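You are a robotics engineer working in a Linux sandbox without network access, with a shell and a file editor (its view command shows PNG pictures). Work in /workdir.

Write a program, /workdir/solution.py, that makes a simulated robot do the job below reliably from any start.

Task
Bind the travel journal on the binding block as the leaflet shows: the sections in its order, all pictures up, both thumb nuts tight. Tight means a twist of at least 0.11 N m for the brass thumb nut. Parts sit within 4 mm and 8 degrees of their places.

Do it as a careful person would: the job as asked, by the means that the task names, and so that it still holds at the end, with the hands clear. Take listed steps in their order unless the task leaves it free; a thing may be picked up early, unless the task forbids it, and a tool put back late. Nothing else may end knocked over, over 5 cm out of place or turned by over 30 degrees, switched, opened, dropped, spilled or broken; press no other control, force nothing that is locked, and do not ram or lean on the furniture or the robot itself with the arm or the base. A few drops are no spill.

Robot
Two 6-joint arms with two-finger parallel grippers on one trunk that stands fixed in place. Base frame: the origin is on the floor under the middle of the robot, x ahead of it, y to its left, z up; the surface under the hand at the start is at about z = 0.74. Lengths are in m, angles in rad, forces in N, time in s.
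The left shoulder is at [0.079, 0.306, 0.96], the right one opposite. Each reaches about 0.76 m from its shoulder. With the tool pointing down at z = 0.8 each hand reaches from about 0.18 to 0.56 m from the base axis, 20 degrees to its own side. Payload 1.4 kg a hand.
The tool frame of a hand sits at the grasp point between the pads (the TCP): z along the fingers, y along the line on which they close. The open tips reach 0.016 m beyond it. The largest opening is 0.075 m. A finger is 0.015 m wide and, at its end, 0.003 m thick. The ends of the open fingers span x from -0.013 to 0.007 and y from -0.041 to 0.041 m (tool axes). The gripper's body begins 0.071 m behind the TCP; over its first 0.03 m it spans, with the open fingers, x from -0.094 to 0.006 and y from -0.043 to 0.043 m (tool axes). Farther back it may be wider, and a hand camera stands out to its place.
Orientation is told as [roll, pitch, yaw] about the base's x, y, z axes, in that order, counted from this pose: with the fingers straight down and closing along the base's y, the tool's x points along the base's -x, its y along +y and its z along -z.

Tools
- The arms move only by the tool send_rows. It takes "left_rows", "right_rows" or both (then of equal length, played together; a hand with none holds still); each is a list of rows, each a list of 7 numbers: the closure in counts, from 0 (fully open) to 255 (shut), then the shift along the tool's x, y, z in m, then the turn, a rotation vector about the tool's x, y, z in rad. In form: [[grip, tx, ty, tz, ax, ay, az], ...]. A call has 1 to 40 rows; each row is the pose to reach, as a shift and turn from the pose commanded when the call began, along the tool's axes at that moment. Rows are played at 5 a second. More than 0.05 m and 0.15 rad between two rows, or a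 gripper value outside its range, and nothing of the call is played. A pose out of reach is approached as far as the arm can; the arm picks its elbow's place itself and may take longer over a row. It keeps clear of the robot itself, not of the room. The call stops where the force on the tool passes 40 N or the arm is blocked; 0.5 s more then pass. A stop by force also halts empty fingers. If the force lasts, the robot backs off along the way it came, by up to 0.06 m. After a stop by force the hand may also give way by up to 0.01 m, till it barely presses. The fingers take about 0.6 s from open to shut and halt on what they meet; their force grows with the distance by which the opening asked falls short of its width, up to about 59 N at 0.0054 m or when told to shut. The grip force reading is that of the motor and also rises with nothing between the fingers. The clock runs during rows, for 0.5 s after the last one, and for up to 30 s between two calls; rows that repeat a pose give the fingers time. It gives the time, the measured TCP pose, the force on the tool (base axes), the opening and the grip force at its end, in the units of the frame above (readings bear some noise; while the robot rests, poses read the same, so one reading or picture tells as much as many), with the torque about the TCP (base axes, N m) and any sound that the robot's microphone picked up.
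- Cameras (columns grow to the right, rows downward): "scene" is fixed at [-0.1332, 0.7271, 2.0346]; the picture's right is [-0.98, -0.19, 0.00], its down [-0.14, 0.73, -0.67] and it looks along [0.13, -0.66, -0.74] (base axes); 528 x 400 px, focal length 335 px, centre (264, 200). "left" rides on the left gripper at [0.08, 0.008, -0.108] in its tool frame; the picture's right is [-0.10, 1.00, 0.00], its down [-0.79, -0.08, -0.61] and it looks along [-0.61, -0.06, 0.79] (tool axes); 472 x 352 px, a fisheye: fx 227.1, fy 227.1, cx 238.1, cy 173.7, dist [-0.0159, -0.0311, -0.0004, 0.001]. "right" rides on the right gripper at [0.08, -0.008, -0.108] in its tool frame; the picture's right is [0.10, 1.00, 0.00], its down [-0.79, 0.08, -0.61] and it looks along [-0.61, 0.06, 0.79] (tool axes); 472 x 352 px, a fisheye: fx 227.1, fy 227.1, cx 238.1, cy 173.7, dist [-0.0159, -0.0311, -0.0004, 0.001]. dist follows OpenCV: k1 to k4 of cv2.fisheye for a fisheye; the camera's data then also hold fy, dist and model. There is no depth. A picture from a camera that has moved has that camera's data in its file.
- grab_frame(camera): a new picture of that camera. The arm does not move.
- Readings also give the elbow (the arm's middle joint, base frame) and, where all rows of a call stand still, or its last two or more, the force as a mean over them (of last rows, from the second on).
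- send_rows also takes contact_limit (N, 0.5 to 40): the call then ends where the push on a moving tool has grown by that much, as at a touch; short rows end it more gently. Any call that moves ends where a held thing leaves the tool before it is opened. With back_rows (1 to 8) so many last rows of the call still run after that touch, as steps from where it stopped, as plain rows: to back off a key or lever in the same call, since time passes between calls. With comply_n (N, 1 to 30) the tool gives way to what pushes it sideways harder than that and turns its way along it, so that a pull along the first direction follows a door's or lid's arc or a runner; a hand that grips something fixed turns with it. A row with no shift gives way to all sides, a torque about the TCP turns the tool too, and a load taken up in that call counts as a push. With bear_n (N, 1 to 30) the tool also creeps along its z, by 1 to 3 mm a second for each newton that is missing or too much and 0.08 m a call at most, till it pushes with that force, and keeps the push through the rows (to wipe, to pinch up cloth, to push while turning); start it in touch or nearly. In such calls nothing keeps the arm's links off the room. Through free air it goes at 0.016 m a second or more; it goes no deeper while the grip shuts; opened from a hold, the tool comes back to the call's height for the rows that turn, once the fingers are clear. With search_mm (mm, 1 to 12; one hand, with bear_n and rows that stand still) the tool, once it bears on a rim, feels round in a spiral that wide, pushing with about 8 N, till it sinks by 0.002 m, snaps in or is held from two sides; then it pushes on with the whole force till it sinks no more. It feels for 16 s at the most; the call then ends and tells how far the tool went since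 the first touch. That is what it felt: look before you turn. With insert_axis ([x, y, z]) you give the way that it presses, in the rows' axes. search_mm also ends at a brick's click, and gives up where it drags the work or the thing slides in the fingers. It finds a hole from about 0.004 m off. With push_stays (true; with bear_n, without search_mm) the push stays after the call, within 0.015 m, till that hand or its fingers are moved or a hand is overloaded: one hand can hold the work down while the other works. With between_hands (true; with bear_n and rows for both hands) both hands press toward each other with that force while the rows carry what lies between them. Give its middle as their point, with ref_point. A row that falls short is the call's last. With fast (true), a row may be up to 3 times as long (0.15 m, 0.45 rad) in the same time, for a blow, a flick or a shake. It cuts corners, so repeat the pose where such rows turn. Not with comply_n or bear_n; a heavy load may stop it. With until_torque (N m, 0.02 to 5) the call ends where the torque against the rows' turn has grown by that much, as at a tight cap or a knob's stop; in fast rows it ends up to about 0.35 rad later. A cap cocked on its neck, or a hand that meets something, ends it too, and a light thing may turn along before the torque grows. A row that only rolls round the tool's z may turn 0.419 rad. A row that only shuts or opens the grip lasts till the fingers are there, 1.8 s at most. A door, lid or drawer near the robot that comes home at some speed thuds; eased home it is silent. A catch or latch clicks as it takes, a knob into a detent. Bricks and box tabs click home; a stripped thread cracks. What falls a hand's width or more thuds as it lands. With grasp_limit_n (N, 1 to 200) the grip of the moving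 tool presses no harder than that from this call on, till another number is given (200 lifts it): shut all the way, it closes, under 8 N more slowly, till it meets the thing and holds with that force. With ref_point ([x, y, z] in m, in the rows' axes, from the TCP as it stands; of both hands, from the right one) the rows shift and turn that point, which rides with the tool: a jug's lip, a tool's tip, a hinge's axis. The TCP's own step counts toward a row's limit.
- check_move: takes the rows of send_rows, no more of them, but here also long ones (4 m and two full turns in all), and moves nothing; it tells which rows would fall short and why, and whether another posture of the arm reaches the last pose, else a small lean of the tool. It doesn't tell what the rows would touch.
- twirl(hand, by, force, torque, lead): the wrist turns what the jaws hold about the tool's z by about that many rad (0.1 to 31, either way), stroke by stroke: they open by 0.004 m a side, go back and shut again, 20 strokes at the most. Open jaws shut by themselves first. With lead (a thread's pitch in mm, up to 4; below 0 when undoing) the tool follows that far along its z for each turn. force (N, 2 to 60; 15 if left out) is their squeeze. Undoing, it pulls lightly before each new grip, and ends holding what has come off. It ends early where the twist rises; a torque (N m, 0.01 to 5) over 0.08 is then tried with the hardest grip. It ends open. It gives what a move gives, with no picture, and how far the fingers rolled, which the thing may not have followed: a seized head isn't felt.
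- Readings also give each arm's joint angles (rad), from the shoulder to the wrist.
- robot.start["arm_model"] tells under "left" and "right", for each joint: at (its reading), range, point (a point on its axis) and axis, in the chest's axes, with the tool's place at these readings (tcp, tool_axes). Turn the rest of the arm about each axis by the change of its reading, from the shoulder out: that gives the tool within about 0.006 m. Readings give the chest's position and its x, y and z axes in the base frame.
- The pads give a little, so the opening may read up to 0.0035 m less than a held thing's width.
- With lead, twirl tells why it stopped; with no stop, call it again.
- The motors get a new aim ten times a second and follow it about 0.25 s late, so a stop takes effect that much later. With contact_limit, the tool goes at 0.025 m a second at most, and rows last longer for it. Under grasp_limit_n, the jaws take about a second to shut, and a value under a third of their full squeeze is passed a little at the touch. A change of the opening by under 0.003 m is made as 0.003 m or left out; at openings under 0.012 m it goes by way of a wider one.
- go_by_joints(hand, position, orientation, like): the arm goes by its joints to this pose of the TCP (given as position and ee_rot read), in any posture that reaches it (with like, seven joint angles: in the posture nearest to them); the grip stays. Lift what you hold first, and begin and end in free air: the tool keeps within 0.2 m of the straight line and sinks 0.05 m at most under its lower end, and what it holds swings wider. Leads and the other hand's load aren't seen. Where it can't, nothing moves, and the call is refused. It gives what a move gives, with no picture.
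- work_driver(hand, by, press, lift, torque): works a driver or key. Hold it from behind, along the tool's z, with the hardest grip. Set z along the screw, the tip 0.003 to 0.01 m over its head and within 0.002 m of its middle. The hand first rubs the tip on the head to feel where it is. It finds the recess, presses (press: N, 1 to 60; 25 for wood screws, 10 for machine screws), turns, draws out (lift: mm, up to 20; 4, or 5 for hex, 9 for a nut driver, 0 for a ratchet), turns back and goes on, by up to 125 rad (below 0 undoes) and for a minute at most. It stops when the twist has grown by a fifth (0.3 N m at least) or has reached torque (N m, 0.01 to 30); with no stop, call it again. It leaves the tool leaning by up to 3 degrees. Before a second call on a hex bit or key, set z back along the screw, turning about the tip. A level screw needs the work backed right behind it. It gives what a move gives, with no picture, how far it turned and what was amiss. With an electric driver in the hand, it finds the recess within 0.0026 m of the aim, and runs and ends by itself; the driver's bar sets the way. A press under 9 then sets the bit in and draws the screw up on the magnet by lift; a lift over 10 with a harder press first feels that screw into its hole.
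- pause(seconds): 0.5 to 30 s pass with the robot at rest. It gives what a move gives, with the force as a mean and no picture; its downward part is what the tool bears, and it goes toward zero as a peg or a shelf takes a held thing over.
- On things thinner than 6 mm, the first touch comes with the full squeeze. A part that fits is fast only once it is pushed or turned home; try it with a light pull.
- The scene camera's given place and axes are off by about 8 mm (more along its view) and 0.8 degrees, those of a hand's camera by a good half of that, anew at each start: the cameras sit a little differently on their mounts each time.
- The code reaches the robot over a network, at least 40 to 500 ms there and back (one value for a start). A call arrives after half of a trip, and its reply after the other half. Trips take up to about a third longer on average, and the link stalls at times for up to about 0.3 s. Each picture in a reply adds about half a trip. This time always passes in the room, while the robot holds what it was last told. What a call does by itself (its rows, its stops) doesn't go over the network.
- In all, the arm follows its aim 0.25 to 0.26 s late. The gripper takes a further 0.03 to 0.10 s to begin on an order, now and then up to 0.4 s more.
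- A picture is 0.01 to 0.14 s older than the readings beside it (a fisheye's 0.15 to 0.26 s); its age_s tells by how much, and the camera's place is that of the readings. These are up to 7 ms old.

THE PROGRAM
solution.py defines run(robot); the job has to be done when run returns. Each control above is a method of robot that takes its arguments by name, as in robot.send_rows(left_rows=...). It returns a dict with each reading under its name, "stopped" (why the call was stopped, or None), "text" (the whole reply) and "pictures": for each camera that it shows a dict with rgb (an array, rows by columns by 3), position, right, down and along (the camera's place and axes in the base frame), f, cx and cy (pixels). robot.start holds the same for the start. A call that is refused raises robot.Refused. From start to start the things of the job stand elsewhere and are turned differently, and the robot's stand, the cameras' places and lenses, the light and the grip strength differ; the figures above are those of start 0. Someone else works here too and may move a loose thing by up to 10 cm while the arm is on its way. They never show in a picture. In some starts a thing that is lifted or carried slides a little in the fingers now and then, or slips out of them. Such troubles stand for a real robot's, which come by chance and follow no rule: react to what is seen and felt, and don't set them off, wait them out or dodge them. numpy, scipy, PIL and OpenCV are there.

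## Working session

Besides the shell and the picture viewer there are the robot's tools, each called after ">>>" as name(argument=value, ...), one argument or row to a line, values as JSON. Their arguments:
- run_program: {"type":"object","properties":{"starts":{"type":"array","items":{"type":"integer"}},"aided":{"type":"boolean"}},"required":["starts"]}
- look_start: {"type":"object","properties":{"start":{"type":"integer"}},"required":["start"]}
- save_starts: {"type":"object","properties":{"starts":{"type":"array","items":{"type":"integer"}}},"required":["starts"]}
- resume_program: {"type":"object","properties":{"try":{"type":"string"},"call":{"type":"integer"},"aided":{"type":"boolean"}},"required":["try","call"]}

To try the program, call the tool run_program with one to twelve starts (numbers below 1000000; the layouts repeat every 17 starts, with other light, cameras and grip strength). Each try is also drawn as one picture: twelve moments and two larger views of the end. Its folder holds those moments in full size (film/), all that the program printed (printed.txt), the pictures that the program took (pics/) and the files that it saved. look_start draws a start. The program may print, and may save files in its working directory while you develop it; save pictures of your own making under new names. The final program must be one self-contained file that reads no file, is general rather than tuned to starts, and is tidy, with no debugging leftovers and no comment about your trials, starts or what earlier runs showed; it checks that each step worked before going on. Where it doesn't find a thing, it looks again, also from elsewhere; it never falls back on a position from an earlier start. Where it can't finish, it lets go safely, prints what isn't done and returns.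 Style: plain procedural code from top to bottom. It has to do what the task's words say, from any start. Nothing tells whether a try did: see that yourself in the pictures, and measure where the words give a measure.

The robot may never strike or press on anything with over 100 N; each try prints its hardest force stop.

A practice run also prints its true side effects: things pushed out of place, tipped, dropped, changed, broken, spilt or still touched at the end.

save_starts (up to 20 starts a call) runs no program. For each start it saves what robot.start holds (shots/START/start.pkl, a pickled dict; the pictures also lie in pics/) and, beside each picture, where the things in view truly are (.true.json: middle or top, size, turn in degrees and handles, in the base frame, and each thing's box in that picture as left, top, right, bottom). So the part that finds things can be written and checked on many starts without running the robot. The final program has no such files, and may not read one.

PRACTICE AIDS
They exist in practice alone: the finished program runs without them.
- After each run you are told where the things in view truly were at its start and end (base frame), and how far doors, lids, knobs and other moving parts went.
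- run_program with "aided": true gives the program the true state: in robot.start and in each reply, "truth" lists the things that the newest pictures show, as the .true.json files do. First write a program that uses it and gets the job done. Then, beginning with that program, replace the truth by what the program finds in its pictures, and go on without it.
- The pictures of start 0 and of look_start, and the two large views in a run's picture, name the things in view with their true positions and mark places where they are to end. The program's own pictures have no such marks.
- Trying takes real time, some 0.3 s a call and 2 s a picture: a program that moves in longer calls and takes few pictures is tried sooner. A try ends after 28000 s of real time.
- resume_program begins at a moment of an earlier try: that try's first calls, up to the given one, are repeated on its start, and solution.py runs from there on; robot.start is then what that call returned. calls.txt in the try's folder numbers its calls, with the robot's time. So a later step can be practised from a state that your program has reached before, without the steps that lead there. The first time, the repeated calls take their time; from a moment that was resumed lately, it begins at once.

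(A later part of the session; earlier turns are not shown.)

```bash
cd /workdir && cat src/55_grasps.py
```

```text
# ---------------------------------------------------------------- choosing a grasp

PAD_POINT = np.array([-0.001, 0, 0.0105])
GRIP_FORCE = {"plate": 25, "bar": 45, "washer": 15, "nut": 15}


def grasp(point, yaw, tilt, roll, width, cost=0.0, lowest=None, spare=0.013):
    """A tool pose in an upright frame with the pads' ends round a point; lowest is the higher fingertip's height."""
    R = hand_turn(yaw, tilt, roll)
    T = pose(point - R @ PAD_POINT, R)
    if lowest is not None:
        tips = [apply(T, [(0.005, y, TIP_DEPTH), (-0.0058, y, TIP_DEPTH)])[:, 2].min() for y in (width / 2, -width / 2)]
        T = shifted(T, UP * (lowest - max(tips)))
    return Record(T=T, point=np.array(point, float), width=width, gap=min(width + spare, FULL_OPENING),
                  cost=cost, tilt=tilt)


def plate_grasps(name):
    """Grasps across the plate's width, by its long edges; the shallow ones are for a plate on a flat top."""
    grasps = []
    for yaw in (0, np.pi):
        for u in (-0.073, -0.033, -0.018, 0, 0.018, 0.033, 0.073):
            for tilt in np.radians((-33, -24, -12, 0, 12, 24, 33, 39)):
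                cost = abs(u + 0.015) * 8 + 0.6 * abs(tilt) + (0.7 if yaw else 0) + (abs(u) > 0.05)
                grasps.append(grasp((u, 0, 0), yaw, tilt, 0, 2 * PLATE_HALF[1], cost + 3 + 3 * abs(tilt),
                                    0.0005 - thickness(name)))
                for roll in np.radians((0, -3, 3, -6, 6, -9, 9, -12, 12)):
                    lowest = -thickness(name) - 0.002 - 0.002 * abs(np.sin(tilt)) + 0.01 * abs(roll)
                    grasps.append(grasp((u, 0, 0), yaw, tilt, roll, 2 * PLATE_HALF[1], cost + 9 * abs(roll), lowest))
    return grasps


def bar_grasps():
    """Grasps across both posts of the standing bar, or by one of them."""
    tilts = np.radians(np.arange(-32, 57, 8))
    both = [grasp((0, 0, 0.04), yaw, tilt, roll, 2 * (POST_Y + POST_RADIUS),
                  abs(tilt - 0.15) + 9 * abs(roll), spare=0.018)
            for yaw in (0, np.pi) for tilt in tilts for roll in (0, -0.08, 0.08)]
    return both + [grasp((0, y, 0.04), yaw, tilt, 0, 2 * POST_RADIUS, 2 + abs(tilt), spare=0.016)
                   for y in (POST_Y, -POST_Y) for yaw in np.arange(12) * np.pi / 6 for tilt in tilts]


def ring_grasps(radius, lowest):
    """Grasps across a standing nut or washer."""
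    return [grasp((0, 0, 0), yaw, tilt, roll, 2 * radius, 1.5 * abs(tilt) + 9 * abs(roll), lowest)
            for yaw in np.arange(24) * np.pi / 12 for tilt in np.radians((-20, -10, 0, 10, 20, 30, 37, 43, 48))
            for roll in ((0, -0.15, 0.15) if tilt > 0.6 else (0,))]


def lying_grasps(name, T):
    """Grasps along the level y axis of a small part on its side; round one post or a ring, they may roll far."""
    slight, rolls = (0, -0.07, 0.07), np.radians((0, -10, 10, -20, 20, -30, 30))
    if name == "bar":
        holds = [((0, 0, 0.028), 2 * (POST_Y + POST_RADIUS), 0, slight),
                 ((0, 0, BAR_THICKNESS / 2), 2 * BAR_HALF[1], 0.3, slight)]
        holds += [((0, y, 0.028), 2 * POST_RADIUS, 2, rolls) for y in (POST_Y, -POST_Y)]
    else:
        holds = [((0, 0, 0), 2 * RING_SIZE[kind_of(name)][0], 0, rolls[:5])]
    grasps = []
    for point, width, cost, rolls in holds:
        on_posts = point[2] > BAR_THICKNESS
        for side, tilt, roll in product((np.pi / 2, -np.pi / 2), np.radians(np.arange(-35, 51, 5)), rolls):
            g = grasp(apply(T, point), np.arctan2(T[1, 1], T[0, 1]) + side, tilt, roll, width, cost + 4 * abs(roll))
            fingers = hand_points(g.gap)[:2 * len(FINGER_HULL)]
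            lowest = apply(T, point)[2] - (0.0048 if name == "bar" else 0.0065)
            g.T = inverse(T) @ shifted(g.T, UP * (lowest - apply(g.T, fingers)[:, 2].min()))
            g.point = np.array(point, float)
            off_base = np.abs(apply(g.T, fingers)[:, ::2] - (0, BAR_THICKNESS / 2))
            at_base = (off_base < (BAR_HALF[0] + 0.004, 0.007)).all(1).any()
            if apply(inverse(g.T), point)[2] < TIP_DEPTH - 0.002 and not (on_posts and at_base):
                grasps.append(g)
    return grasps


def grasps_for(name, T):
    kind = kind_of(name)
    if kind == "plate":
        return plate_grasps(name)
    if is_lying(T):
        return lying_grasps(name, T)
    if kind == "washer":
        on_peg = abs(T[2, 3] - PEG_Z - WASHER_HEIGHT / 2) < 0.001
        return ring_grasps(WASHER_RADIUS, -0.0038 if on_peg else 0.001 - WASHER_HEIGHT / 2)
    return bar_grasps() if kind == "bar" else ring_grasps(NUT_RADIUS, -0.0045)


def strain(arm, poses, rise, gap=FULL_OPENING):
    """What it costs the arm to be at these poses and a little above them; infinite where it cannot."""
    joints, room = room_at(arm, np.array([shifted(poses, UP * z) for z in (0, rise)]), gap)
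    room, bend = room.min(0), joints[..., 2].min(0) - JOINT_LOW[2]
    across = np.maximum(-SIDE[arm.hand] * joints[0, ..., 0] - 0.85, 0)
    grounded = (poses[..., 2, :3] @ BODY_CORNERS.T).min(-1) + poses[..., 2, 3] < TABLE_Z + 0.008
    return np.where((room < 0) | grounded, np.inf,
                    0.6 * np.exp(-np.abs(bend) / 0.25) + 0.5 * np.exp(-np.abs(room) / 0.1) + 12 * across)


def doubts(job, name, T, grasps):
    """What speaks against each grasp: that it failed before, or that the hand comes low over unknown things."""
    poses = T @ np.array([g.T for g in grasps])
    costs = np.zeros(len(grasps))
    for failed in job.failed_grasps:
        near = np.linalg.norm(poses[:, :3, 3] - failed[:3, 3], axis=1) < 0.012
        alike = (np.abs(poses[:, :3, 1] @ failed[:3, 1]) > 0.85) & (poses[:, :3, 2] @ failed[:3, 2] > 0.97)
        costs += 1.5 * near * alike
    if name not in PAINTS and T[2, 3] < table_height(T, kind_of(name)) + 0.003:
        points = apply(poses, hand_points(grasps[0].gap))
        local, corners = apply(inverse(T), points), corners_of(name)
        own = ((local > corners.min(0) - 0.003) & (local < corners.max(0) + 0.003)).all(-1)
        costs += np.minimum(0.1 * ((points[..., 2] < TABLE_Z + 0.021) & ~own & ~is_bare(job, points)).sum(1), 1.5)
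    return costs


def arrival_costs(arm, grasps, goals, rise):
    """What it costs the arm to be at each goal with each grasp."""
    poses = np.array([goal.T for goal in goals]) @ np.array([[g.T] for g in grasps])
    slants = np.array([[max(abs(g.tilt) - 0.3, 0)] for g in grasps]) * [goal.slant_cost for goal in goals]
    return strain(arm, poses, rise) + slants + [goal.cost for goal in goals]


def plan_move(job, name, T, grasps, goals, rise, arms=None):
    """The cheapest arm, grasp and goal to take a thing from pose T (None if it is held) to a goal, or None."""
    if not goals or not grasps:
        return None
    arms = arms or list(job.arms.values())
    holds = np.array([g.T for g in grasps])
    own_costs = np.array([g.cost for g in grasps]) + (0 if T is None else doubts(job, name, T, grasps))
    costs = np.full((len(arms), len(grasps), len(goals)), np.inf)
    for k, arm in enumerate(arms):
        first = own_costs + (0 if T is None else strain(arm, T @ holds, 0.015))
        able = np.flatnonzero(np.isfinite(first))
        if len(able):
            costs[k, able] = first[able, None] + arrival_costs(arm, [grasps[i] for i in able], goals, rise)
    boxes, fitting, tests = obstacles(job, [name]), {}, 0
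    first_boxes = obstacles(job) if name == "bar" else boxes
    for index in np.argsort(costs, axis=None)[:np.isfinite(costs).sum()]:
        k, i, j = np.unravel_index(index, costs.shape)
        if i not in fitting:
            fitting[i] = T is None or hand_fits(first_boxes, T @ holds[i], grasps[i].gap)
        tests += fitting[i]
        if fitting[i] and hand_fits(boxes, goals[j].T @ holds[i], grasps[i].gap):
            return Record(arm=arms[k], grasp=grasps[i], goal=goals[j], cost=costs[k, i, j])
        if tests > 3000:
            break
    return None


def cost_of(plan):
    return plan.cost if plan else np.inf


def goal_at(T, cost=0.0, slant_cost=0.0, floor=None):
    """A pose to bring a thing to; floor is the height of what it is put down on, if it is a stop on the way."""
    return Record(T=T, cost=cost, slant_cost=slant_cost, floor=floor)


def outline_points(name):
    return np.vstack([border(low[0], high[0], low[1], high[1], 0.008) + (0, 0, z)
                      for low, high in boxes_of(name)
                      for z in np.linspace(low[2], high[2], 2 + int((high[2] - low[2]) / 0.01))])


def off_centre(point):
    """How far a point is from where both arms reach best."""
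    return np.hypot(point[0] - 0.35, point[1])


def places_at(name, T, points, costs):
    """Goals that put a small part down on these points. One that lies may be stood down leaning, or laid anew."""
    leans, goals = [(0, 0)], []
    if is_lying(T):
        leans = [(lean + flip, 3 * abs(lean)) for lean in (0, -0.15, 0.15, -0.3, 0.3)
                 for flip in ((0,) if name == "bar" else (0, np.pi))]
        leans += [(side * lean_of(LYING_BAR if name == "bar" else LYING_RING), 2) for side in (1, -1)]
    for (lean, extra), yaw in product(leans, np.arange(24) * np.pi / 12):
        stance = pose(R=turn((0, 0, yaw)) @ turn((0, lean, 0)))
        foot = np.r_[BAR_CENTRE * (name == "bar") * stance[:2, 2], apply(stance, corners_of(name))[:, 2].min() - 0.005]
        goals += [goal_at(shifted(stance, point - foot), cost + extra, name == "bar" and not is_lying(T), point[2])
                  for point, cost in zip(points, costs)]
    return goals


def spare_places(job, name, T):
    """Goals where a thing can be put down to be taken anew; those between the arms come first."""
    boxes = obstacles(job, [name], rests=False)
    empty = [rest for rest in job.rests.values()
             if clearance(boxes, apply(rest, patch(-0.085, 0.085, -0.028, 0.028, 0.014) + 0.002 * UP)).min() > 0.005]
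    if name in PAINTS:
        return [goal_at(rest @ flat_pose(0, 0, thickness(name) + 0.001, yaw), floor=REST_Z) for rest in empty
                for yaw in (0, np.pi)]
    size = 0.05 if name == "bar" else 0.03
    room = cv2.distanceTransform(np.pad(job.bare > 0, 1).astype(np.uint8), cv2.DIST_L2, 5)[1:-1, 1:-1] * TABLE_CELL
    points = TABLE_POINTS[::4, ::4][(room > size)[::4, ::4]]
    points = list(points[clearance(obstacles(job, [name]), points) > size])
    points += [rest[:3, 3] + (TRAY_Z - REST_Z) * UP for rest in empty]
    chosen = []
    for point in sorted(points, key=off_centre)[:600]:
        if point[0] > 0.24 and len(chosen) < 14 and all(np.linalg.norm(point - other) > 0.05 for other in chosen):
            chosen.append(point)
    return places_at(name, T, chosen, [off_centre(point) for point in chosen])


def upright(T):
    """The pose that a thing takes when it is stood down from this one."""
    return levelled(T @ pose(R=turn((0, np.pi * (T[2, 2] < 0), 0))), T[2, 3])


def add_onward_costs(job, name, stops, goals, rise, most):
    """Adds to each stop, all standing or all lying, what it will cost to go on from there to one of the goals."""
    if not stops:
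        return
    starts = np.array([stop.T @ flat_pose(0, 0, 0, np.pi * (stop.T[2, 0] > 0)) if is_lying(stop.T) else upright(stop.T)
                       for stop in stops])
    places, index = np.unique(np.round(starts[:, :2].reshape(-1, 8), 2), axis=0, return_index=True,
                              return_inverse=True)[1:]
    grasps, onward = grasps_for(name, starts[0]), np.full(len(places), most)
    holds = np.array([g.T for g in grasps])
    for arm in job.arms.values():
        ends = [g.cost for g in grasps] + arrival_costs(arm, grasps, goals, rise).min(1)
        best = np.argsort(ends)[:60]
        onward = np.minimum(onward, (ends[best] + strain(arm, starts[places, None] @ holds[best], 0.015)).min(1))
    for stop, cost in zip(stops, onward[index.ravel()]):
        stop.cost += 1.3 + cost


def stops_for(job, name, stops, goals, rise):
    """The places to stop at, each with what it will cost to go on from there; what lies has to be stood down first."""
    standing, lying = ([stop for stop in stops if is_lying(stop.T) == lies] for lies in (False, True))
    add_onward_costs(job, name, standing, goals, rise, 7.0)
    add_onward_costs(job, name, lying, standing + [goal for goal in goals if goal.floor], 0.015, 20.0)
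    return stops


# ---------------------------------------------------------------- sliding far things nearer

FINGER_ROOM = 0.018


def borne(job, T):
    """Whether a plate's middle is well over the rails of the rests."""
    middles = [apply(inverse(rest), T[:3, 3]) for rest in job.rests.values()]
    offsets = [v for u, v, _ in middles if abs(u) < 0.025 and abs(v) < 0.1]
    return bool(offsets) and min(offsets) < 0.02 and max(offsets) > -0.02


def pushed(T, contact, direction, length):
    """Where a plate gets to when a point of it is pushed along, as friction spread over it makes it turn."""
    for _ in range(int(round(length / 0.0025))):
        lever = T[:3, :3] @ contact
        spin = UP * np.cross(lever, 0.0025 * direction)[2] / (0.052 ** 2 + lever @ lever)
        T = nudged(T, np.r_[0.0025 * direction - np.cross(spin, lever), spin])
    return T


def free_way(job, name, contact, direction, length):
    """How far a thing can be pushed, and the loose plate that has to go ahead of it, if there is one."""
    T = job.things[name].T
    racked = name in PAINTS and borne(job, T)
    movable = [other for other, thing in job.things.items()
               if racked and other in PAINTS and other != name and thing.on_block is None
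               and abs((thing.T[:3, 3] - T[:3, 3]) @ T[:3, 0]) < 0.03
               and 0 < (thing.T[:3, 3] - T[:3, 3]) @ direction < 0.25]
    boxes, corners = obstacles(job, [name] + movable, rests=not racked), corners_of(name)
    own, way = Record(into=inverse(T)[None], low=corners.min(0) - 0.005, high=corners.max(0) + 0.005), 0.0
    for step in np.arange(0.005, length + 0.005, 0.005):
        moved = pushed(T, contact, direction, step)
        ahead = apply(moved, outline_points(name)) + (0.014 if racked else 0.003) * direction
        new = clearance(own, ahead) > 0
        if clearance(boxes, ahead).min() < 0.001:
            break
        if not (borne(job, moved) if racked else is_bare(job, ahead[new]).sum() >= 0.95 * new.sum()):
            break
        way = step
    return way, min(movable, key=lambda other: distance(job.things[other].T, T), default=None)


def plan_slide(job, name, price, to_beat):
    """The slide that brings a thing nearest to a handy distance from the robot, or None.

    A plate on a short rest cannot go far; one end is swung round instead, if that lowers the price of taking it.
    """
    T = job.things[name].T
    middle = apply(T, corners_of(name).mean(0))
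    arm = min(job.arms.values(), key=lambda arm: bearing(arm, middle)[1])

    def shortfall(point):
        return max(bearing(arm, point)[1] - (0.51 if name in PAINTS else 0.56), 0.243 - point[0])

    def ways(contacts, directions, length):
        options = [Record(contact=contact, direction=direction,
                          length=free_way(job, name, contact, direction, length)[0])
                   for contact, direction in product(contacts, directions)]
        return [way for way in options if way.length > 0.008 and shortfall(middle) > 0.01]

    angle = 0.0 if middle[0] < 0.243 else bearing(arm, middle)[0] + np.pi
    directions = [turn((0, 0, angle + off))[:, 0] for off in (0, 0.35, -0.35, 0.7, -0.7)]
    length = min(shortfall(middle) / 0.9, 0.15)
    if name in PAINTS and borne(job, T):
        directions = [unit(T[:3, 1] * (1, 1, 0)) * np.sign(T[:3, 1] @ directions[0])]
        if not borne(job, shifted(T, min(length, 0.045) * directions[0])):
            swings = [(price(pushed(T, **vars(way))), way)
                      for way in ways(np.outer((-0.07, 0.07), (1, 0, 0)), directions, min(length, 0.04))
                      if plan_hook(job, name, **vars(way))]
            cost, way = min(swings, key=lambda swing: swing[0], default=(np.inf, None))
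            return way if cost < to_beat - 1 or to_beat == np.inf else None
    left = [(shortfall(middle + way.length * way.direction), way) for way in ways([np.zeros(3)], directions, length)]
    short, way = min(left, key=lambda option: option[0], default=(np.inf, None))
    return way if to_beat == np.inf or (short < 0.02 and name in PAINTS) else None


def plan_hook(job, name, contact, direction, length):
    """The arm, and the poses between which its shut fingertips push a thing from behind."""
    T = job.things[name].T
    points = apply(T, outline_points(name))
    middle = apply(T, contact + (0, 0, BAR_CENTRE * (name == "bar")))
    in_line = np.abs((points - middle) @ np.cross(direction, UP)) < 0.012
    behind = -((points[in_line] - middle) @ direction).min()
    bottom, top = points[in_line, 2].min(), points[in_line, 2].max()
    boxes, options = obstacles(job, [name]), []
    for lean, yaw, (depth, margin, cost) in product(np.radians(np.arange(0, 59, 3)), (np.pi / 2, -np.pi / 2),
                                                    ((1, 0.005, 0), (0.65, 0.001, 1))):
        R = turn(-lean * np.cross(direction, UP)) @ hand_turn(np.arctan2(-direction[1], -direction[0]) + yaw, 0)
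        hull = hand_points(0) @ R.T
        height = top - depth * (top - max(bottom - 0.001, TABLE_Z + 0.002)) - hull[:, 2].min()
        front = (hull[hull[:, 2] + height < top + 0.001] @ direction).max()
        touch = np.r_[middle[:2], height] - (behind + front) * direction
        first, last = pose(touch - margin * direction, R), pose(touch + length * direction, R)
        options += [Record(arm=arm, first=first, last=last,
                           cost=cost + 2 * lean + strain(arm, np.array([first, last]), 0.01, 0).sum())
                    for arm in job.arms.values()]
    for option in sorted(options, key=lambda option: option.cost):
        if np.isfinite(option.cost) and all(hand_fits(boxes, P, 0) for P in (option.first, option.last)):
            return option
    return None
```

```bash
cd /workdir && sed -n 60,215p src/52_finding.py
```

```text
def over_block(job, T):
    return (np.abs(apply(inverse(job.things["block"].T), T[:3, 3])[:2]) < BLOCK_HALF).all()


def spot_on_block(job, view, kind):
    """The small parts that lie on top of the block or of its stack."""
    rise = UP * (BLOCK_Z + stack_height(job) - (PEG_Z if kind == "washer" else TABLE_Z))
    fits = spot_small(Record(**{**vars(view), "T": shifted(view.T, -rise)}), kind)
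    for fit in fits:
        fit.T = shifted(fit.T, rise)
    return [fit for fit in fits if over_block(job, fit.T)]


def resting(job, T, name):
    """A small part's pose, moved to the nearest height at which it can rest there, unless it leans on something."""
    if 0.25 < abs(T[2, 2]) < 0.99:
        return T
    floors, reach = (TABLE_Z, BOARD_Z), 0.0045
    if name in WASHERS and not is_lying(T):
        on_peg = name not in job.handled and T[2, 3] > BOARD_Z
        floors, reach = ((PEG_Z,), 0.011) if on_peg else ((TABLE_Z, BOARD_Z, PEG_Z), reach)
    if any((np.abs(apply(inverse(rest), T[:3, 3])[:2]) < rest_boxes(plate)[0][1][:2]).all()
           for plate, rest in job.rests.items()):
        floors = (TRAY_Z, REST_Z)
    if over_block(job, T):
        floors = (BLOCK_Z + BLOCK_BASE, BLOCK_Z + stack_height(job))
    steps = np.array(floors) - TABLE_Z + table_height(T, kind_of(name)) - T[2, 3]
    step = steps[np.abs(steps).argmin()]
    return shifted(T, UP * (step if abs(step) < reach else max(table_height(T, kind_of(name)) - T[2, 3], 0)))


def has_room(job, T, name):
    """Whether a small part could be there: within reach, not in the air and not inside another thing."""
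    middle = apply(T, corners_of(name).mean(0, keepdims=True))
    boxes = obstacles(job, [name], rests=False)
    under = np.r_[middle[0, :2], apply(T, corners_of(name))[:, 2].min() - 0.025]
    borne_up = under[2] < TABLE_Z or clearance(boxes, under[None])[0] < 0.02
    return middle[0, 0] < 0.77 and abs(middle[0, 1]) < 0.62 and borne_up and clearance(boxes, middle)[0] > 0


def sized_bar(job, sightings, T):
    """The bar's pose at T, or at another height if its size in the views suits that better."""
    guesses = [T] + [slid_to(view, fit.T, resting(job, fit.T, "bar")[2, 3]) for view, fit in sightings]
    options = [[fit_small(view, T, "bar", (0.001, 0.001, 0.0005, 0.01, 0.01, 0.03)) for view, _ in sightings]
               for T in guesses]
    first, second = max(options, key=lambda fits: sum(fit.merit for fit in fits))
    return between(first.T, second.T, 0.5)


def washer_stance(sightings, T):
    """The stance, flat or on its edge and turned whichever way, that suits the sightings of a washer at T best."""
    guesses = [pose(T[:3, 3])] + [flat_pose(*T[:3, 3], yaw) @ LYING_RING for yaw in np.arange(8) * np.pi / 8]
    return max((fit_in_views([view for view, _ in sightings], guess, "washer") for guess in guesses),
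               key=lambda fit: fit.merit).T


def nut_stance(sightings, T):
    """The same for a nut, whose outline is much alike in every stance."""
    def merit(stance):
        fits = [(view, fit_small(view, shifted(stance, fit.T[:3, 3]), "nut", STANDING * (0.5, 0.5, 1, 1, 1, 0.1)))
                for view, fit in sightings]
        return np.mean([fit.support + nut_marks(view, fit.T) for view, fit in fits]) + 0.4 * stance[2, 2]

    stances = [np.eye(4)] + [flat_pose(0, 0, 0, yaw) @ LYING_RING for yaw in np.arange(24) * np.pi / 24]
    return shifted(max(stances, key=merit), T[:3, 3])


def inspect_small(job, name):
    """Looks at a small part from two sides; False if it is not to be seen near its last place."""
    kind, thing, sightings = kind_of(name), job.things[name], []
    others = [other for other in job.things if other != name and other not in FLAT_THINGS]
    for swing in (-0.75, 0.75, 0):
        middle = apply(thing.T, corners_of(name).mean(0))
        view = past_things(job, look_at(job, middle, 0.07 if kind == "bar" else 0.05, swing), others)
        fits = [fit_small(view, thing.T, kind)] + spot_small(past_things(job, view, FLAT_THINGS), kind)
        fits += spot_on_block(job, view, kind) if over_block(job, thing.T) else []
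        fit = max(fits, key=lambda fit: fit.merit - 2 * distance(fit.T, thing.T))
        if fit.merit > 0.5 and distance(fit.T, thing.T) < 0.16:
            sightings.append((view, fit))
            place = agreed_places(sightings, kind)[0]
            agreed = (place.misses < 0.0065).sum() > 1
            thing.T = resting(job, place.T if agreed else fit.T, name)
            if agreed and has_room(job, thing.T, name):
                if kind == "bar":
                    thing.T = resting(job, sized_bar(job, sightings[-2:], thing.T), name)
                elif kind == "nut":
                    thing.T = resting(job, nut_stance(sightings, thing.T), name)
                elif any(is_lying(fit.T) for _, fit in sightings):
                    thing.T = resting(job, washer_stance(sightings, thing.T), name)
                return True
        elif not sightings and swing > 0:
            break
    return False


def inspect_bar(job, name):
    """The same for the bar. Once it has been handled it may lie at any slant, which takes three more views to tell."""
    thing, last = job.things[name], apply(job.things[name].T, (0, 0, 0.018))
    found = inspect_small(job, name)
    if name not in job.handled or (found and lean_of(thing.T) < 0.1):
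        return found
    middle = apply(thing.T, (0, 0, 0.018)) if found else last
    views = [look_at(job, middle, 0.08, swing) for swing in (0, 0.75, -0.75)]
    near = [point for point in brass_crossings(views) if np.linalg.norm(point - middle) < 0.1]
    options = [tumbled_bar(views, point) for point in near[:2] + [middle]] + [fit_in_views(views, thing.T, name)]
    best = max(options, key=lambda option: option.merit * has_room(job, option.T, name))
    plain = found * np.mean([fit_small(view, thing.T, name).merit for view in views])
    if best.merit > max(0.58, 1.15 * plain) and has_room(job, best.T, name):
        thing.T, found = resting(job, best.T, name), True
    return found


def plate_places(view, name, heights):
    """The poses at which a picture shows this plate."""
    fits = [spot_flat(view, name, z, 2 * ROUGH) for z in heights]
    return sorted([fit for fit in fits if fit], key=lambda fit: -fit.count)


def inspect_plate(job, name):
    """Looks at a plate from above; False if it is not to be seen near its last place."""
    for swing in (0, 0.75):
        last = job.things[name].T
        view = look_at(job, last[:3, 3], 0.09, swing)
        fits = [fit_outline(view, last, outline_of(name), ROUGH, (10, 7, 5, 3, 2, 2))]
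        if fits[0].support < 0.9 or fits[0].seen < 0.55:
            fits += plate_places(view, name, (last[2, 3], REST_Z + thickness(name)))
            fits += [fit_flat(view, levelled(fit.T, last[2, 3]), outline_of(name), 1.5 * CLOSE)
                     for fit in fits if fit.support > 0.4]
        fit = max(fits, key=worth)
        if fit.support > 0.65 and fit.seen > 0.55:
            T = holes_first(view, fit.T) if name == "back" else fit.T
            tops = [top for top in (REST_Z + thickness(name), TABLE_Z + thickness(name)) if abs(top - T[2, 3]) < 0.0045]
            level = bool(tops) and lean_of(T) < 0.03
            job.things[name] = thing_at(levelled(T, tops[0]) if level else T, level)
            if distance(T, last) < 0.05:
                return True
    return False


def views_round(job, point):
    return [look_at(job, point + offset, 0.12, swing) for offset, swing in (
        ((0, 0, 0), 0), ((-0.03, 0.06, 0), 1.1), ((-0.03, -0.06, 0), -1.1), ((-0.1, 0, 0), 0))]


def likely_places(job, views, name):
    if name in PAINTS:
        fits = [fit for view in views for fit in plate_places(view, name, (TABLE_Z + 0.01, BLOCK_Z + 0.015))]
        return [fit.T for fit in sorted(fits, key=lambda fit: -fit.count)[:2]]
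    kind, parts = kind_of(name), [other for other in job.things if other not in FLAT_THINGS]
    places = small_places(job, views, kind, list(job.things))[:2] + small_places(job, views, kind, parts)[:2]
    places += agreed_places([(view, fit) for view in views
                             for fit in spot_on_block(job, past_things(job, view, parts), kind)], kind)[:1]
    if kind == "bar":
        tumbled = [tumbled_bar(views, middle) for middle in brass_crossings(views)[:8]]
        places += [Record(T=bar.T, weight=3 * bar.merit ** 3) for bar in tumbled]
```

```bash
cd /workdir && python - <<'E'
import glob,re
out=[]
for f in sorted(glob.glob('runs/03[89]_*/trace.txt')+glob.glob('runs/04[34]_*/trace.txt')):
    L=open(f).read().splitlines(); cur=None; res=[]
    for l in L:
        if 'put_nut' in l and '!!' not in l: cur=[]; res.append(cur)
        elif 'checkpoint' in l or 'square_stack' in l: cur=None
        elif cur is not None and 'too_high' in l: cur.append(round(float(l.split('->')[1])*1e3,1))
    out.append(f[5:-10]+' '+str([r[1:] for r in res]))
print('\n'.join(out))
E
```

```text
038_start68 [[-6.5, -6.5], [-5.0, -5.0]]
038_start70 [[-6.0, -6.0], [-5.9, -5.9]]
038_start71 [[-1.6, -1.6, -6.7, -6.7], [-5.4, -5.4]]
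038_start72 []
038_start73 [[-5.2, -5.2], [-5.4, -5.4]]
038_start75 [[-7.5, -7.5], [-6.1, -6.1]]
038_start76 [[-4.6, -4.6], [-6.0, -6.0]]
038_start77 [[-5.9, -5.9], [-5.6, -5.6]]
038_start79 [[-5.8, -5.8], [-5.4, -5.4]]
038_start80 [[-6.2, -6.2], [-5.7, -5.7]]
038_start81 [[-5.8, -5.8], [-5.2, -5.2]]
038_start83 [[-7.0, -7.0], [-6.7, -6.7]]
039_start100 []
039_start85 [[-7.4, -7.4], [-1.2, -1.2, -1.2, -1.2, -1.1, -1.1, -1.9, -1.9, -2.8, -2.2, -1.4, -1.4, -2.3, -2.5, -7.5, -7.5], [-5.9, -5.9]]
039_start86 [[-5.8, -5.8], [-0.8, -0.8, -0.7, -0.7, -0.7, -0.7, -1.1, -1.1, -0.7, -0.7, -0.6, -0.6, -0.5, -0.5, -0.5, -0.5, -0.2, -0.2, -0.4, -0.4], [-0.4, -0.4, -1.1, -1.1, -1.1, -1.1, -1.0, -1.0, -0.5, -0.5, -3.9, -3.9], [-1.5, -1.5, 0.5, 0.5, -0.4, -0.4, -0.4, -0.4, -0.8, -0.8, -0.5, -0.5, -0.5, -0.5, -0.9, -0.9, -1.3, -1.3, -1.5, -1.5], [-1.1, -1.1, -0.5, -0.5, -0.0, -0.0, -0.7, -0.7, -1.1, -1.1, -0.9, -0.9, -0.8, -0.8, -1.1, -1.1, -0.7, -0.7, -1.1, -1.1], [-0.8, -0.8, -0.1, -0.1, -0.6, -0.6, -1.3, -1.3, -0.5, -0.5, -1.3, -1.3, -0.6, -0.6, -0.2, -0.2, -0.9, -0.9, -1.3, -1.3], [-0.9, -0.9, -0.2, -0.2, -1.2, -1.2, -0.6, -0.6, -0.6, -0.6, -0.6, -0.6, 0.2, 0.2, -0.5, -0.5, -1.5, -1.5, -0.5, -0.5]]
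039_start87 [[-2.4, -2.9, -5.0, -5.0], [-6.6, -6.6]]
039_start89 [[-6.4, -6.4], [-4.9, -4.9]]
039_start90 [[-6.1, -6.1], [-5.8, -5.8]]
039_start92 [[-7.1, -7.1], [-6.7, -6.7]]
039_start93 [[-5.5, -5.5], [-5.3, -5.3]]
039_start95 [[], [-6.9, -6.9], [-5.7, -5.7]]
039_start96 []
039_start97 [[-5.7, -5.7], [-5.8, -5.8]]
039_start98 [[-6.0, -6.0], [-5.7, -5.7]]
043_start102 [[-5.0, -5.0], [-4.9, -4.9]]
043_start103 [[-5.5, -5.5], [-5.2, -5.2]]
043_start104 [[-5.5, -5.5], [-6.0, -6.0]]
043_start105 [[-0.3, -0.3, -2.2, -2.0, -3.3, -3.3], [1.2, 1.2, -5.0, -5.0]]
043_start106 [[-5.6, -5.6], [-6.1, -6.1]]
043_start107 [[-6.1, -6.1], [-5.1, -5.1]]
043_start108 [[-5.9, -5.9], [-3.2, -3.2]]
043_start109 [[-4.2, -4.2], [-3.8, -3.8]]
043_start110 [[-6.6, -6.6], [-1.0, -1.0, -6.2, -6.2]]
043_start111 [[-6.0, -6.0], [-6.1, -6.1]]
043_start112 [[-6.5, -6.5], [-6.7, -6.7]]
043_start113 [[-4.7, -4.7], [], [], [], [], []]
044_start114 [[-4.2, -4.2], [-6.5, -6.5]]
044_start115 [[-5.4, -5.4], [-5.2, -5.2]]
044_start116 [[-5.5, -5.5], [-5.6, -5.6]]
044_start117 [[-6.2, -6.2], [-7.1, -7.1]]
044_start118 [[-5.7, -5.7], [-5.6, -5.6]]
044_start119 [[-7.0, -7.0], [-6.1, -6.1]]
044_start120 [[], [-8.3, -8.3], [-5.2, -5.2]]
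044_start121 [[-6.2, -6.2], [-4.2, -4.2], [-4.0, -4.0], [-6.4, -6.4]]
044_start123 [[-5.8, -5.8], [-5.6, -5.6]]
044_start126 [[-6.8, -6.8], [-4.6, -4.6]]
044_start129 [[-5.9, -5.9], [-6.3, -6.3]]
044_start130 [[-5.8, -5.8], [-5.6, -5.6]]
```

```bash
cd /workdir && cat src/30_arms.py | sed -n '/^def take_readings/,$p' | head -230; sed -n 215,290p src/52_finding.py; grep -n "def new_job" -A14 src/*.py; grep -n "def thing_at" -A8 src/*.py; grep -n "def note_on_block" -A8 src/*.py; grep -n "LYING_RING =" src/*.py; grep -n "def is_lying" -A4 src/*.py
```

```text
def take_readings(job, reply):
    for hand, arm in job.arms.items():
        take_up_play(arm, read_joints(reply, hand))
        arm.joints, arm.opening = reply[hand + "_joint angles"], reply[hand + "_opening"]
        arm.twist = reply[hand + "_ft_torque"][2]


def resting_command(arm):
    """The commanded pose under which the joints stay where they are."""
    return forward(arm.hand, np.clip(arm.q - friction(arm.hand, arm.q)[0], JOINT_LOW - 0.03, JOINT_HIGH + 0.03))


def pin_command(job, arm):
    """Commands the pose that the arm has, so that the command is known again: a stop resets it, and it drifts."""
    T = resting_command(arm)
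    angles = Rotation.from_matrix(T[:3, :3] @ TOOL_DOWN).as_euler("xyz")
    try:
        reply = job.robot.go_by_joints(hand=arm.hand, position=T[:3, 3].tolist(), orientation=angles.tolist(),
                                       like=list(arm.joints))
    except job.robot.Refused:
        return
    take_readings(job, reply)
    arm.command, arm.sense, arm.calls = T, np.zeros(6), 0


def send(job, arm, commands, **options):
    """Plays commanded poses, one a row. Returns why the robot stopped, or None."""
    poses = [arm.command]
    for T in commands:
        step = difference(T, poses[-1])
        count = int(max(np.linalg.norm(step[:3]) / 0.048, np.linalg.norm(step[3:]) / 0.145)) + 1
        poses += [between(poses[-1], T, k / count) for k in range(1, count + 1)]
    grip = float(np.clip(255 * (1 - arm.gap / FULL_OPENING), 0, 255))
    poses = poses[1:]
    while poses:
        rows = []
        for T in poses[:40]:
            relative = inverse(arm.command) @ T
            rows.append([grip] + relative[:3, 3].tolist() + turn_of(relative[:3, :3]).tolist())
            if np.linalg.norm(rows[-1][4:]) > 2.8:
                break
        reply = job.robot.send_rows(**{arm.hand + "_rows": rows}, **options)
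        arm.command, poses, arm.calls = poses[len(rows) - 1], poses[len(rows):], arm.calls + 1
        take_readings(job, reply)
        if reply["stopped"] or "out of reach" in reply["text"]:
            arm.berth += 0.003 * ("robot's body" in reply["text"])
            for each in job.arms.values():
                each.command = resting_command(each)
                pin_command(job, each)
            return reply["stopped"] or "a pose was out of reach"
    return None


def command_for(arm, motors):
    return forward(arm.hand, np.clip(motors, JOINT_LOW - (0, 0, 0.1, 0.04, 0.04, 0.035), JOINT_HIGH + 0.035))


def follow(job, arm, path, rest=2, **options):
    """Leads the arm along joint angles, commanding each joint ahead by its friction."""
    level, sense = arm.q + arm.play, np.zeros(6)
    levels, senses = [level], [sense]
    for q in path:
        moving = np.abs(q - level) > 0.002
        sense = np.where(moving, np.sign(q - level), sense)
        level = np.where(moving | (sense * (q - level) > 0), q, level)
        levels.append(level)
        senses.append(sense)
    commands = []
    for level, sense, coming in zip(levels, senses, senses[1:] + senses[-1:]):
        sag, band = friction(arm.hand, level)
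        lead = np.where(coming != sense, 0.7 * coming, sense)
        motor = level + np.where(lead == 0, -arm.play, lead * (band + GEAR_PLAY))
        commands.append(command_for(arm, motor - sag))
    for level in levels[1:len(levels) // 2]:
        take_up_play(arm, level)
    arm.sense = senses[-1]
    stopped = send(job, arm, commands + commands[-1:] * rest, **options)
    if stopped:
        raise RuntimeError("the %s arm was stopped: %s" % (arm.hand, stopped))


def eased(length, limit):
    """Shares of a way, one a row, that start and end gently; length and limit are in the same unit."""
    count = int(np.ceil(length / limit))
    steps = np.minimum(np.minimum(np.arange(1, count + 3), np.arange(count + 2, 0, -1)) ** 1.5 / 5, 1)
    return np.cumsum(steps) / steps.sum()


def straight_path(arm, start, goal, speed):
    step = difference(goal, start)
    length = max(np.linalg.norm(step[:3]), 0.2 * np.linalg.norm(step[3:]), 1e-6)
    return [joints_at(arm, between(start, goal, share)) for share in eased(length, speed / 5)]


def move(job, arm, *goals, speed=0.05, rest=2):
    """Moves the fingers in straight lines through the poses."""
    path, start = [], tool_of(arm)
    for goal in goals:
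        path += straight_path(arm, start, goal, speed)
        start = goal
    if min(joint_room(q) for q in path) < min(-0.06, joint_room(arm.q) - 0.03):
        raise RuntimeError("a pose is out of the %s arm's reach" % arm.hand)
    follow(job, arm, path, rest)


def sunk(arm, q, point, height):
    """The joint angles at which the shoulder alone has brought a point of the tool to this height."""
    for _ in range(3):
        at = apply(tool_at(arm, q), point)
        q = q + np.eye(6)[1] * (at[2] - height) / (bearing(arm, at)[1] - 0.02)
    return q


def correction(q, slopes, error, movers):
    """A small step of the joints that takes an error away; those that are of little use are left alone."""
    give = movers * np.array([0.005, 0.012, 0.008, 0.02, 0.02, 0.03]) ** 2
    for _ in range(3):
        step = give * (slopes.T @ np.linalg.solve(slopes * give @ slopes.T + np.eye(6), error))
        stuck = np.where(step > 0, q + step > JOINT_HIGH + 0.02, q + step < JOINT_LOW - 0.02)
        give = np.where(stuck | (np.linalg.norm(slopes * step, axis=0) < 0.35), 0, give)
    return np.where(give > 0, step, 0)


def settle(job, arm, goal, point=(0, 0, 0.012), within=(0.0007, 0.001, 0.02, 0.012), tries=5, ahead=False):
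    """Corrects what friction left: within holds the level, height, tilt and turn errors allowed at a point of the tool.

    The wrist does it if it can, as it moves more finely. With ahead, the goal is to be met when the shoulder sinks.
    """
    allowed = np.array(within)[[0, 0, 1, 2, 2, 3]]
    goal = goal @ pose(point)

    def miss(q):
        return difference(goal, tool_at(arm, sunk(arm, q, point, goal[2, 3]) if ahead else q) @ pose(point)) / allowed

    for attempt in range(tries + 1):
        q = arm.q + arm.play
        error = miss(q)
        worst = max(np.hypot(*error[:2]), np.abs(error[2:]).max())
        if attempt == tries or worst < 1:
            return worst
        slopes = np.array([(error - miss(q + 1e-4 * e)) / 1e-4 for e in np.eye(6)]).T
        step = correction(q, slopes, error, np.array([0, not ahead, 0, 1, 1, 1]))
        if np.abs(error - slopes @ step).max() > 0.8:
            step = correction(q, slopes, error, np.array([1, not ahead, 1, 1, 1, 1]))
        sag, band = friction(arm.hand, q)
        sense = np.sign(step)
        fresh = q + step - sag + sense * (band + GEAR_PLAY)
        further = np.clip(joints_for(arm.hand, arm.command) + 0.9 * step, fresh - 0.008, fresh + 0.008)
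        motors = np.where(sense == 0, arm.q - sag, np.where(sense == arm.sense, further, fresh))
        arm.sense = sense
        stopped = send(job, arm, [command_for(arm, motors)] * 3)
        if stopped:
            raise RuntimeError("the %s arm was stopped: %s" % (arm.hand, stopped))


def set_grip(job, arm, gap, force=None, rows=2):
    """Opens or shuts the fingers to a gap while the joints stay where they are."""
    arm.gap, arm.sense = gap, np.zeros(6)
    send(job, arm, [resting_command(arm)] * rows, **({"grasp_limit_n": force} if force else {}))


def look(job, arm):
    image = balanced(job.robot.grab_frame(camera=arm.hand)["pictures"][arm.hand]["rgb"] / GREY, arm.gains)
    return placed(Record(arm=arm, q=arm.q + arm.play, lens=arm.lens, image=image, gilding=gilding(image),
                         clear=clear_mask(arm.lens, arm.mount, arm.opening)))


def placed(view):
    """Sets the view's camera pose by what is now known of the arm."""
    view.T = tool_at(view.arm, view.q) @ view.arm.mount
    return view


# ---------------------------------------------------------------- learning where the hands truly are

# Per arm: six joint offsets, the fingers' error in the work posture, and a shift and turn of the hand.
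ERROR_SPREAD = np.array([0.012, 0.018, 0.018, 0.06, 0.04, 0.06, 0.003, 0.003, 0.008] + [0.0012] * 3 + [0.006] * 3)
POSE_NOISE = np.diag([0.0007] * 3 + [0.004] * 3) ** 2


def set_errors(arm, errors):
    arm.offsets = errors[:6]
    arm.shift = errors[6:9] + (forward(arm.hand, WORK_POSTURE) - forward(arm.hand, WORK_POSTURE + arm.offsets))[:3, 3]
    arm.wrist = pose(errors[9:12], turn(errors[12:]))


def note_sighting(job, view, fit, place):
    """Keeps a sighting of a thing that lies level; place is shared by all sightings of it at that spot."""
    weight = fit.info @ np.linalg.inv(3 * np.eye(6) + POSE_NOISE @ fit.info)
    job.sightings.append(Record(arm=view.arm, q=view.q, seen=inverse(view.T @ inverse(view.arm.mount)) @ fit.T,
                                weight=(weight + weight.T) / 2, place=place))


def calibrate(job, rounds=2):
    """Finds the arms' errors and the things' places that agree best with all sightings."""
    places = list({id(s.place): s.place for s in job.sightings}.values())
    column = {id(place): 30 + 3 * k for k, place in enumerate(places)}
    home = {hand: jacobian(hand, WORK_POSTURE)[:3] for hand in HANDS}
    prior = np.r_[np.tile(ERROR_SPREAD, 2), np.tile((0.007, 0.007, 0.07), len(places))] ** -2.0
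    for _ in range(rounds):
        normal, slope = np.diag(prior), -prior * np.r_[job.errors, np.zeros(3 * len(places))]
        for s in job.sightings:
            _, axes, points = chain(s.arm.hand, s.q + s.arm.offsets)
            tool = tool_at(s.arm, s.q)
            thing, R = tool @ s.seen, tool[:3, :3]
            slopes = np.zeros((6, 18))
            slopes[:, :6] = np.vstack([np.cross(axes, thing[:3, 3] - s.arm.shift - points).T - home[s.arm.hand],
                                       np.transpose(axes)])
            slopes[:3, 6:9], slopes[:3, 9:12] = np.eye(3), R
            slopes[:, 12:15] = np.vstack([np.cross(R.T, thing[:3, 3] - tool[:3, 3]).T, R])
            slopes[[0, 1, 5], [15, 16, 17]] = -1
            error = difference(s.place.T, thing)
            weight = s.weight / (1 + error @ s.weight @ error / 25)
            at = np.r_[15 * HANDS.index(s.arm.hand) + np.arange(15), column[id(s.place)] + np.arange(3)]
            normal[np.ix_(at, at)] += slopes.T @ weight @ slopes
            slope[at] += slopes.T @ weight @ error
        step = np.linalg.solve(normal, slope)
        job.errors = job.errors + step[:30]
        for k, hand in enumerate(HANDS):
            set_errors(job.arms[hand], job.errors[15 * k:15 * k + 15])
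        for place in places:
            x, y, yaw = step[column[id(place)]:][:3]
            place.T = nudged(place.T, np.array([x, y, 0, 0, 0, yaw]))
        places += [Record(T=bar.T, weight=3 * bar.merit ** 3) for bar in tumbled]
    likely = []
    for place in sorted(places, key=lambda place: -place.weight):
        if place.weight > 0.4 and has_room(job, place.T, name) and all(distance(place.T, T) > 0.01 for T in likely):
            likely.append(place.T)
    return likely


def find(job, name):
    """Makes sure where a thing is: it looks where the thing was, then round that place, then everywhere."""
    inspect = inspect_plate if name in PAINTS else inspect_bar if name == "bar" else inspect_small
    if name in job.things and (job.things[name].sure or inspect(job, name)):
        job.things[name].sure = True
        return
    last = job.things.pop(name, None)
    for search in range(0 if last else 1, 3):
        if search == 0:
            views = views_round(job, np.r_[last.T[:2, 3], REST_Z])
        else:
            views = survey_views(job, (0.05 * (search - 1), 0, 0))
        for T in likely_places(job, views, name):
            job.things[name] = thing_at(T, sure=False)
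            if inspect(job, name):
                job.things[name].sure = True
                return
            del job.things[name]
    raise RuntimeError("the %s is not to be found" % name)


def stack_height(job):
    return sum(thickness(name) for name, thing in job.things.items() if name in PAINTS and thing.on_block is not None)


def note_on_block(job, name, T):
    """Notes that a part has its place, given in the block's frame."""
    job.things[name] = thing_at(job.things["block"].T @ T)
    job.things[name].on_block = T


def see_block(job, view):
    """The block's pose as this view has it; what lies on the block goes with it."""
    loaded = "bar" in job.things and job.things["bar"].on_block is not None
    clear = past_load(view)
    if loaded:
        stack = box_corners((-0.087, -0.031, 0), (0.087, 0.031, stack_height(job)))
        clear = without(clear, apply(job.things["block"].T, stack))
    B = see(job, clear, "block", block_outline(not loaded), 0.12)
    placed(view)
    for thing in job.things.values():
        if thing.on_block is not None:
            thing.T = job.things["block"].T @ thing.on_block
    return B


def find_block(job):
    """Finds the block again, by the top plate once it bears one."""
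    stack = [name for name, thing in job.things.items() if name in PAINTS and thing.on_block is not None]
    top = max(stack, key=lambda name: job.things[name].on_block[2, 3]) if stack else "block"
    for swing, away in ((0, 0.1), (0.75, 0.14), (-0.75, 0.14)):
        view = look_at(job, job.things[top].T[:3, 3], away, swing)
        if see_block(job, view) is not None:
            job.things["block"].sure = True
            return
        fit = spot_flat(view, top, job.things[top].T[2, 3], CLOSE)
        if fit:
            turned = abs(wrap(yaw_of(fit.T) - yaw_of(job.things["block"].T))) > np.pi / 2
            job.things["block"] = thing_at(levelled(fit.T @ flat_pose(0, 0, 0, np.pi * turned), BLOCK_Z), level=True)
    raise RuntimeError("the block is not to be found")
src/50_survey.py:186:def new_job(robot):
src/50_survey.py-187-    return Record(robot=robot, arms={hand: new_arm(hand, robot.start) for hand in HANDS}, sightings=[],
src/50_survey.py-188-                  errors=np.zeros(30), things={}, rests={}, bare=np.zeros(TABLE_POINTS.shape[:2]), failed_grasps=[],
src/50_survey.py-189-                  handled=set(), twists={})
src/50_survey.py:33:def thing_at(T, level=False, sure=True):
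src/50_survey.py-34-    """What is known of a thing: level if it lies flat at a known height, sure if it needs no new look."""
src/50_survey.py-35-    return Record(T=T, level=level, sure=sure, on_block=None)
src/50_survey.py-36-
src/50_survey.py-37-
src/50_survey.py-38-def top_height(name):
src/50_survey.py-39-    return BLOCK_Z if name == "block" else REST_Z + thickness(name)
src/50_survey.py-40-
src/50_survey.py-41-
src/52_finding.py:248:def note_on_block(job, name, T):
src/52_finding.py-249-    """Notes that a part has its place, given in the block's frame."""
src/52_finding.py-250-    job.things[name] = thing_at(job.things["block"].T @ T)
src/52_finding.py-251-    job.things[name].on_block = T
src/52_finding.py-252-
src/52_finding.py-253-
src/52_finding.py-254-def see_block(job, view):
src/52_finding.py-255-    """The block's pose as this view has it; what lies on the block goes with it."""
src/52_finding.py-256-    loaded = "bar" in job.things and job.things["bar"].on_block is not None
src/42_spotting.py:7:LYING_RING = pose(R=turn((0, np.pi / 2, 0)))
src/42_spotting.py:15:def is_lying(T):
src/42_spotting.py-16-    return bool(abs(T[2, 2]) < 0.7)
src/42_spotting.py-17-
src/42_spotting.py-18-
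src/42_spotting.py-19-def step_up(x):
```

```bash
cd /workdir && python - <<'E'
import glob,re
for f in sorted(glob.glob('runs/04[34]_*/trace.txt')):
    if '120' in f: continue
    L=open(f).read().splitlines(); res=[]; cur=None
    for l in L:
        if re.search(r' tighten (first|second) nut',l): cur=dict(span=0,n=0,sw=[],t0=int(l.split()[1]),t=0); res.append(cur)
        elif 'checkpoint' in l: cur=None
        elif cur is not None:
            cur['t']=int(l.split()[1])-cur['t0']
            m=re.search(r'(-?[\d.]+)\.\.(-?[\d.]+)',l)
            if 'plan_strokes' in l and m: cur['span']=float(m[2])-float(m[1])
            if 'grip_nut ->' in l or ('grip_nut' in l and '->' in l): cur['n']+=1; cur['sw']=[]
            if 'swing' in l: cur['sw'].append(float(l.split('->')[1]))
    print(f[5:-10],' | '.join('%.1fx%d=%.1f..%.1f %ds'%(c['span'],c['n'],c['span']*(c['n']-1)/6.283,c['span']*c['n']/6.283,c['t']) for c in res))
E
grep -n "def hand_fits" -B1 -A14 src/45_travel.py; grep -n "def obstacles" -A22 src/45_travel.py; grep -n "^def see(" -A32 src/5*.py
```

```text
043_start102 2.0x20=6.2..6.5 569s | 2.4x17=6.1..6.5 451s | 2.0x1=0.0..0.3 44s | 2.5x1=0.0..0.4 39s
124-
125:def hand_fits(boxes, T, gap, spare=0.0):
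126-    """Whether the hand is clear of the table and the boxes; the fingertips may come nearest."""
127-    local = hand_points(gap)
128-    points = apply(T, local)
129-    needed = spare + np.interp(local[:, 2], (-0.06, -0.02, 0.012), (0.008, 0.004, 0.0002))
130-    low = points[:, 2] < TRAVEL_Z + spare
131-    return bool((points[:, 2] - TABLE_Z > needed).all() and (clearance(boxes, points[low]) > needed[low]).all())
132-
133-
134-def note_bare_table(job, view):
135-    """Adds a view's votes on where the table is bare; those against count less, as things hide more than they cover."""
136-    pixels = project(view, TABLE_POINTS)
137-    colours = sample(cv2.blur(view.image, (2, 2)), pixels)
138-    shown = (np.linalg.norm(TABLE_POINTS - view.T[:3, 3], axis=-1) < 0.42) & (sample(view.clear, pixels) > 0.99)
139-    hues = colours[..., ::2] / (colours[..., 1:2] + 0.01)
110:def obstacles(job, ignore=(), rests=True):
111-    """The boxes of all that is known to stand on the table."""
112-    boxes = [(thing.T, box) for name, thing in job.things.items() if name not in ignore for box in boxes_of(name)]
113-    boxes += [(rest, box) for name, rest in job.rests.items() if rests for box in rest_boxes(name)]
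114-    return Record(into=np.array([inverse(T) for T, _ in boxes]), low=np.array([[box[0]] for _, box in boxes]),
115-                  high=np.array([[box[1]] for _, box in boxes]))
116-
117-
118-def clearance(boxes, points):
119-    """How far each point is from the nearest box."""
120-    local = apply(boxes.into, points)
121-    outside = np.maximum(boxes.low - local, local - boxes.high)
122-    return (np.linalg.norm(np.maximum(outside, 0), axis=2) + np.minimum(outside.max(2), 0)).min(0)
123-
124-
125-def hand_fits(boxes, T, gap, spare=0.0):
126-    """Whether the hand is clear of the table and the boxes; the fingertips may come nearest."""
127-    local = hand_points(gap)
128-    points = apply(T, local)
129-    needed = spare + np.interp(local[:, 2], (-0.06, -0.02, 0.012), (0.008, 0.004, 0.0002))
130-    low = points[:, 2] < TRAVEL_Z + spare
131-    return bool((points[:, 2] - TABLE_Z > needed).all() and (clearance(boxes, points[low]) > needed[low]).all())
132-
src/52_finding.py:34:def see(job, view, name, outline=None, seen=0.4):
src/52_finding.py-35-    """A thing's pose as this view has it, if it is about where it was last; the arms learn from the sighting."""
src/52_finding.py-36-    thing, outline = job.things[name], outline or outline_of(name)
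src/52_finding.py-37-    if name not in FLAT_THINGS:
src/52_finding.py-38-        turned = 0.15 if is_lying(thing.T) else 1  # one view tells little of how a lying part is turned
src/52_finding.py-39-        fit = fit_small(view, thing.T, kind_of(name), STANDING * (0.5, 0.5, 0.5, 1, 1, turned))
src/52_finding.py-40-        if fit.merit < 0.4 and (fit.support < 0.7 or fit.seen < 0.8):
src/52_finding.py-41-            return None
src/52_finding.py-42-        return slid_to(view, fit.T, thing.T[2, 3]) if thing.level else fit.T
src/52_finding.py-43-    fit = fit_flat(view, thing.T, outline, LEVEL if thing.level else 2 * CLOSE)
src/52_finding.py-44-    if not thing.level:
src/52_finding.py-45-        return fit.T if fits_well(fit, seen) else None
src/52_finding.py-46-    moved = has_moved(thing.T, fit.T)
src/52_finding.py-47-    if moved and (fit.support < 0.8 or fit.seen < 0.45):
src/52_finding.py-48-        fit, moved = fit_outline(view, thing.T, outline, LEVEL, (5, 3, 2, 2)), False
src/52_finding.py-49-    if not fits_well(fit, seen) or (not moved and has_moved(thing.T, fit.T, 1.6)):
src/52_finding.py-50-        return None
src/52_finding.py-51-    free = fit_outline(view, fit.T, outline, 3 * CLOSE, (3, 2))
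src/52_finding.py-52-    if moved:
src/52_finding.py-53-        thing = job.things[name] = thing_at(levelled(fit.T, thing.T[2, 3]), level=True)
src/52_finding.py-54-    note_sighting(job, view, free, thing)
src/52_finding.py-55-    calibrate(job, 1)
src/52_finding.py-56-    T = inverse(view.T) @ fit.T
src/52_finding.py-57-    fit = fit_outline(placed(view), levelled(view.T @ T, (view.T @ T)[2, 3]), outline, LEVEL, (3, 2))
src/52_finding.py-58-    return levelled(fit.T, fit.T[2, 3])
src/52_finding.py-59-
src/52_finding.py-60-
src/52_finding.py-61-def over_block(job, T):
src/52_finding.py-62-    return (np.abs(apply(inverse(job.things["block"].T), T[:3, 3])[:2]) < BLOCK_HALF).all()
src/52_finding.py-63-
src/52_finding.py-64-
src/52_finding.py-65-def spot_on_block(job, view, kind):
src/52_finding.py-66-    """The small parts that lie on top of the block or of its stack."""Traceback (most recent call last):
  File "<stdin>", line 13, in <module>
IndexError: list index out of range
```

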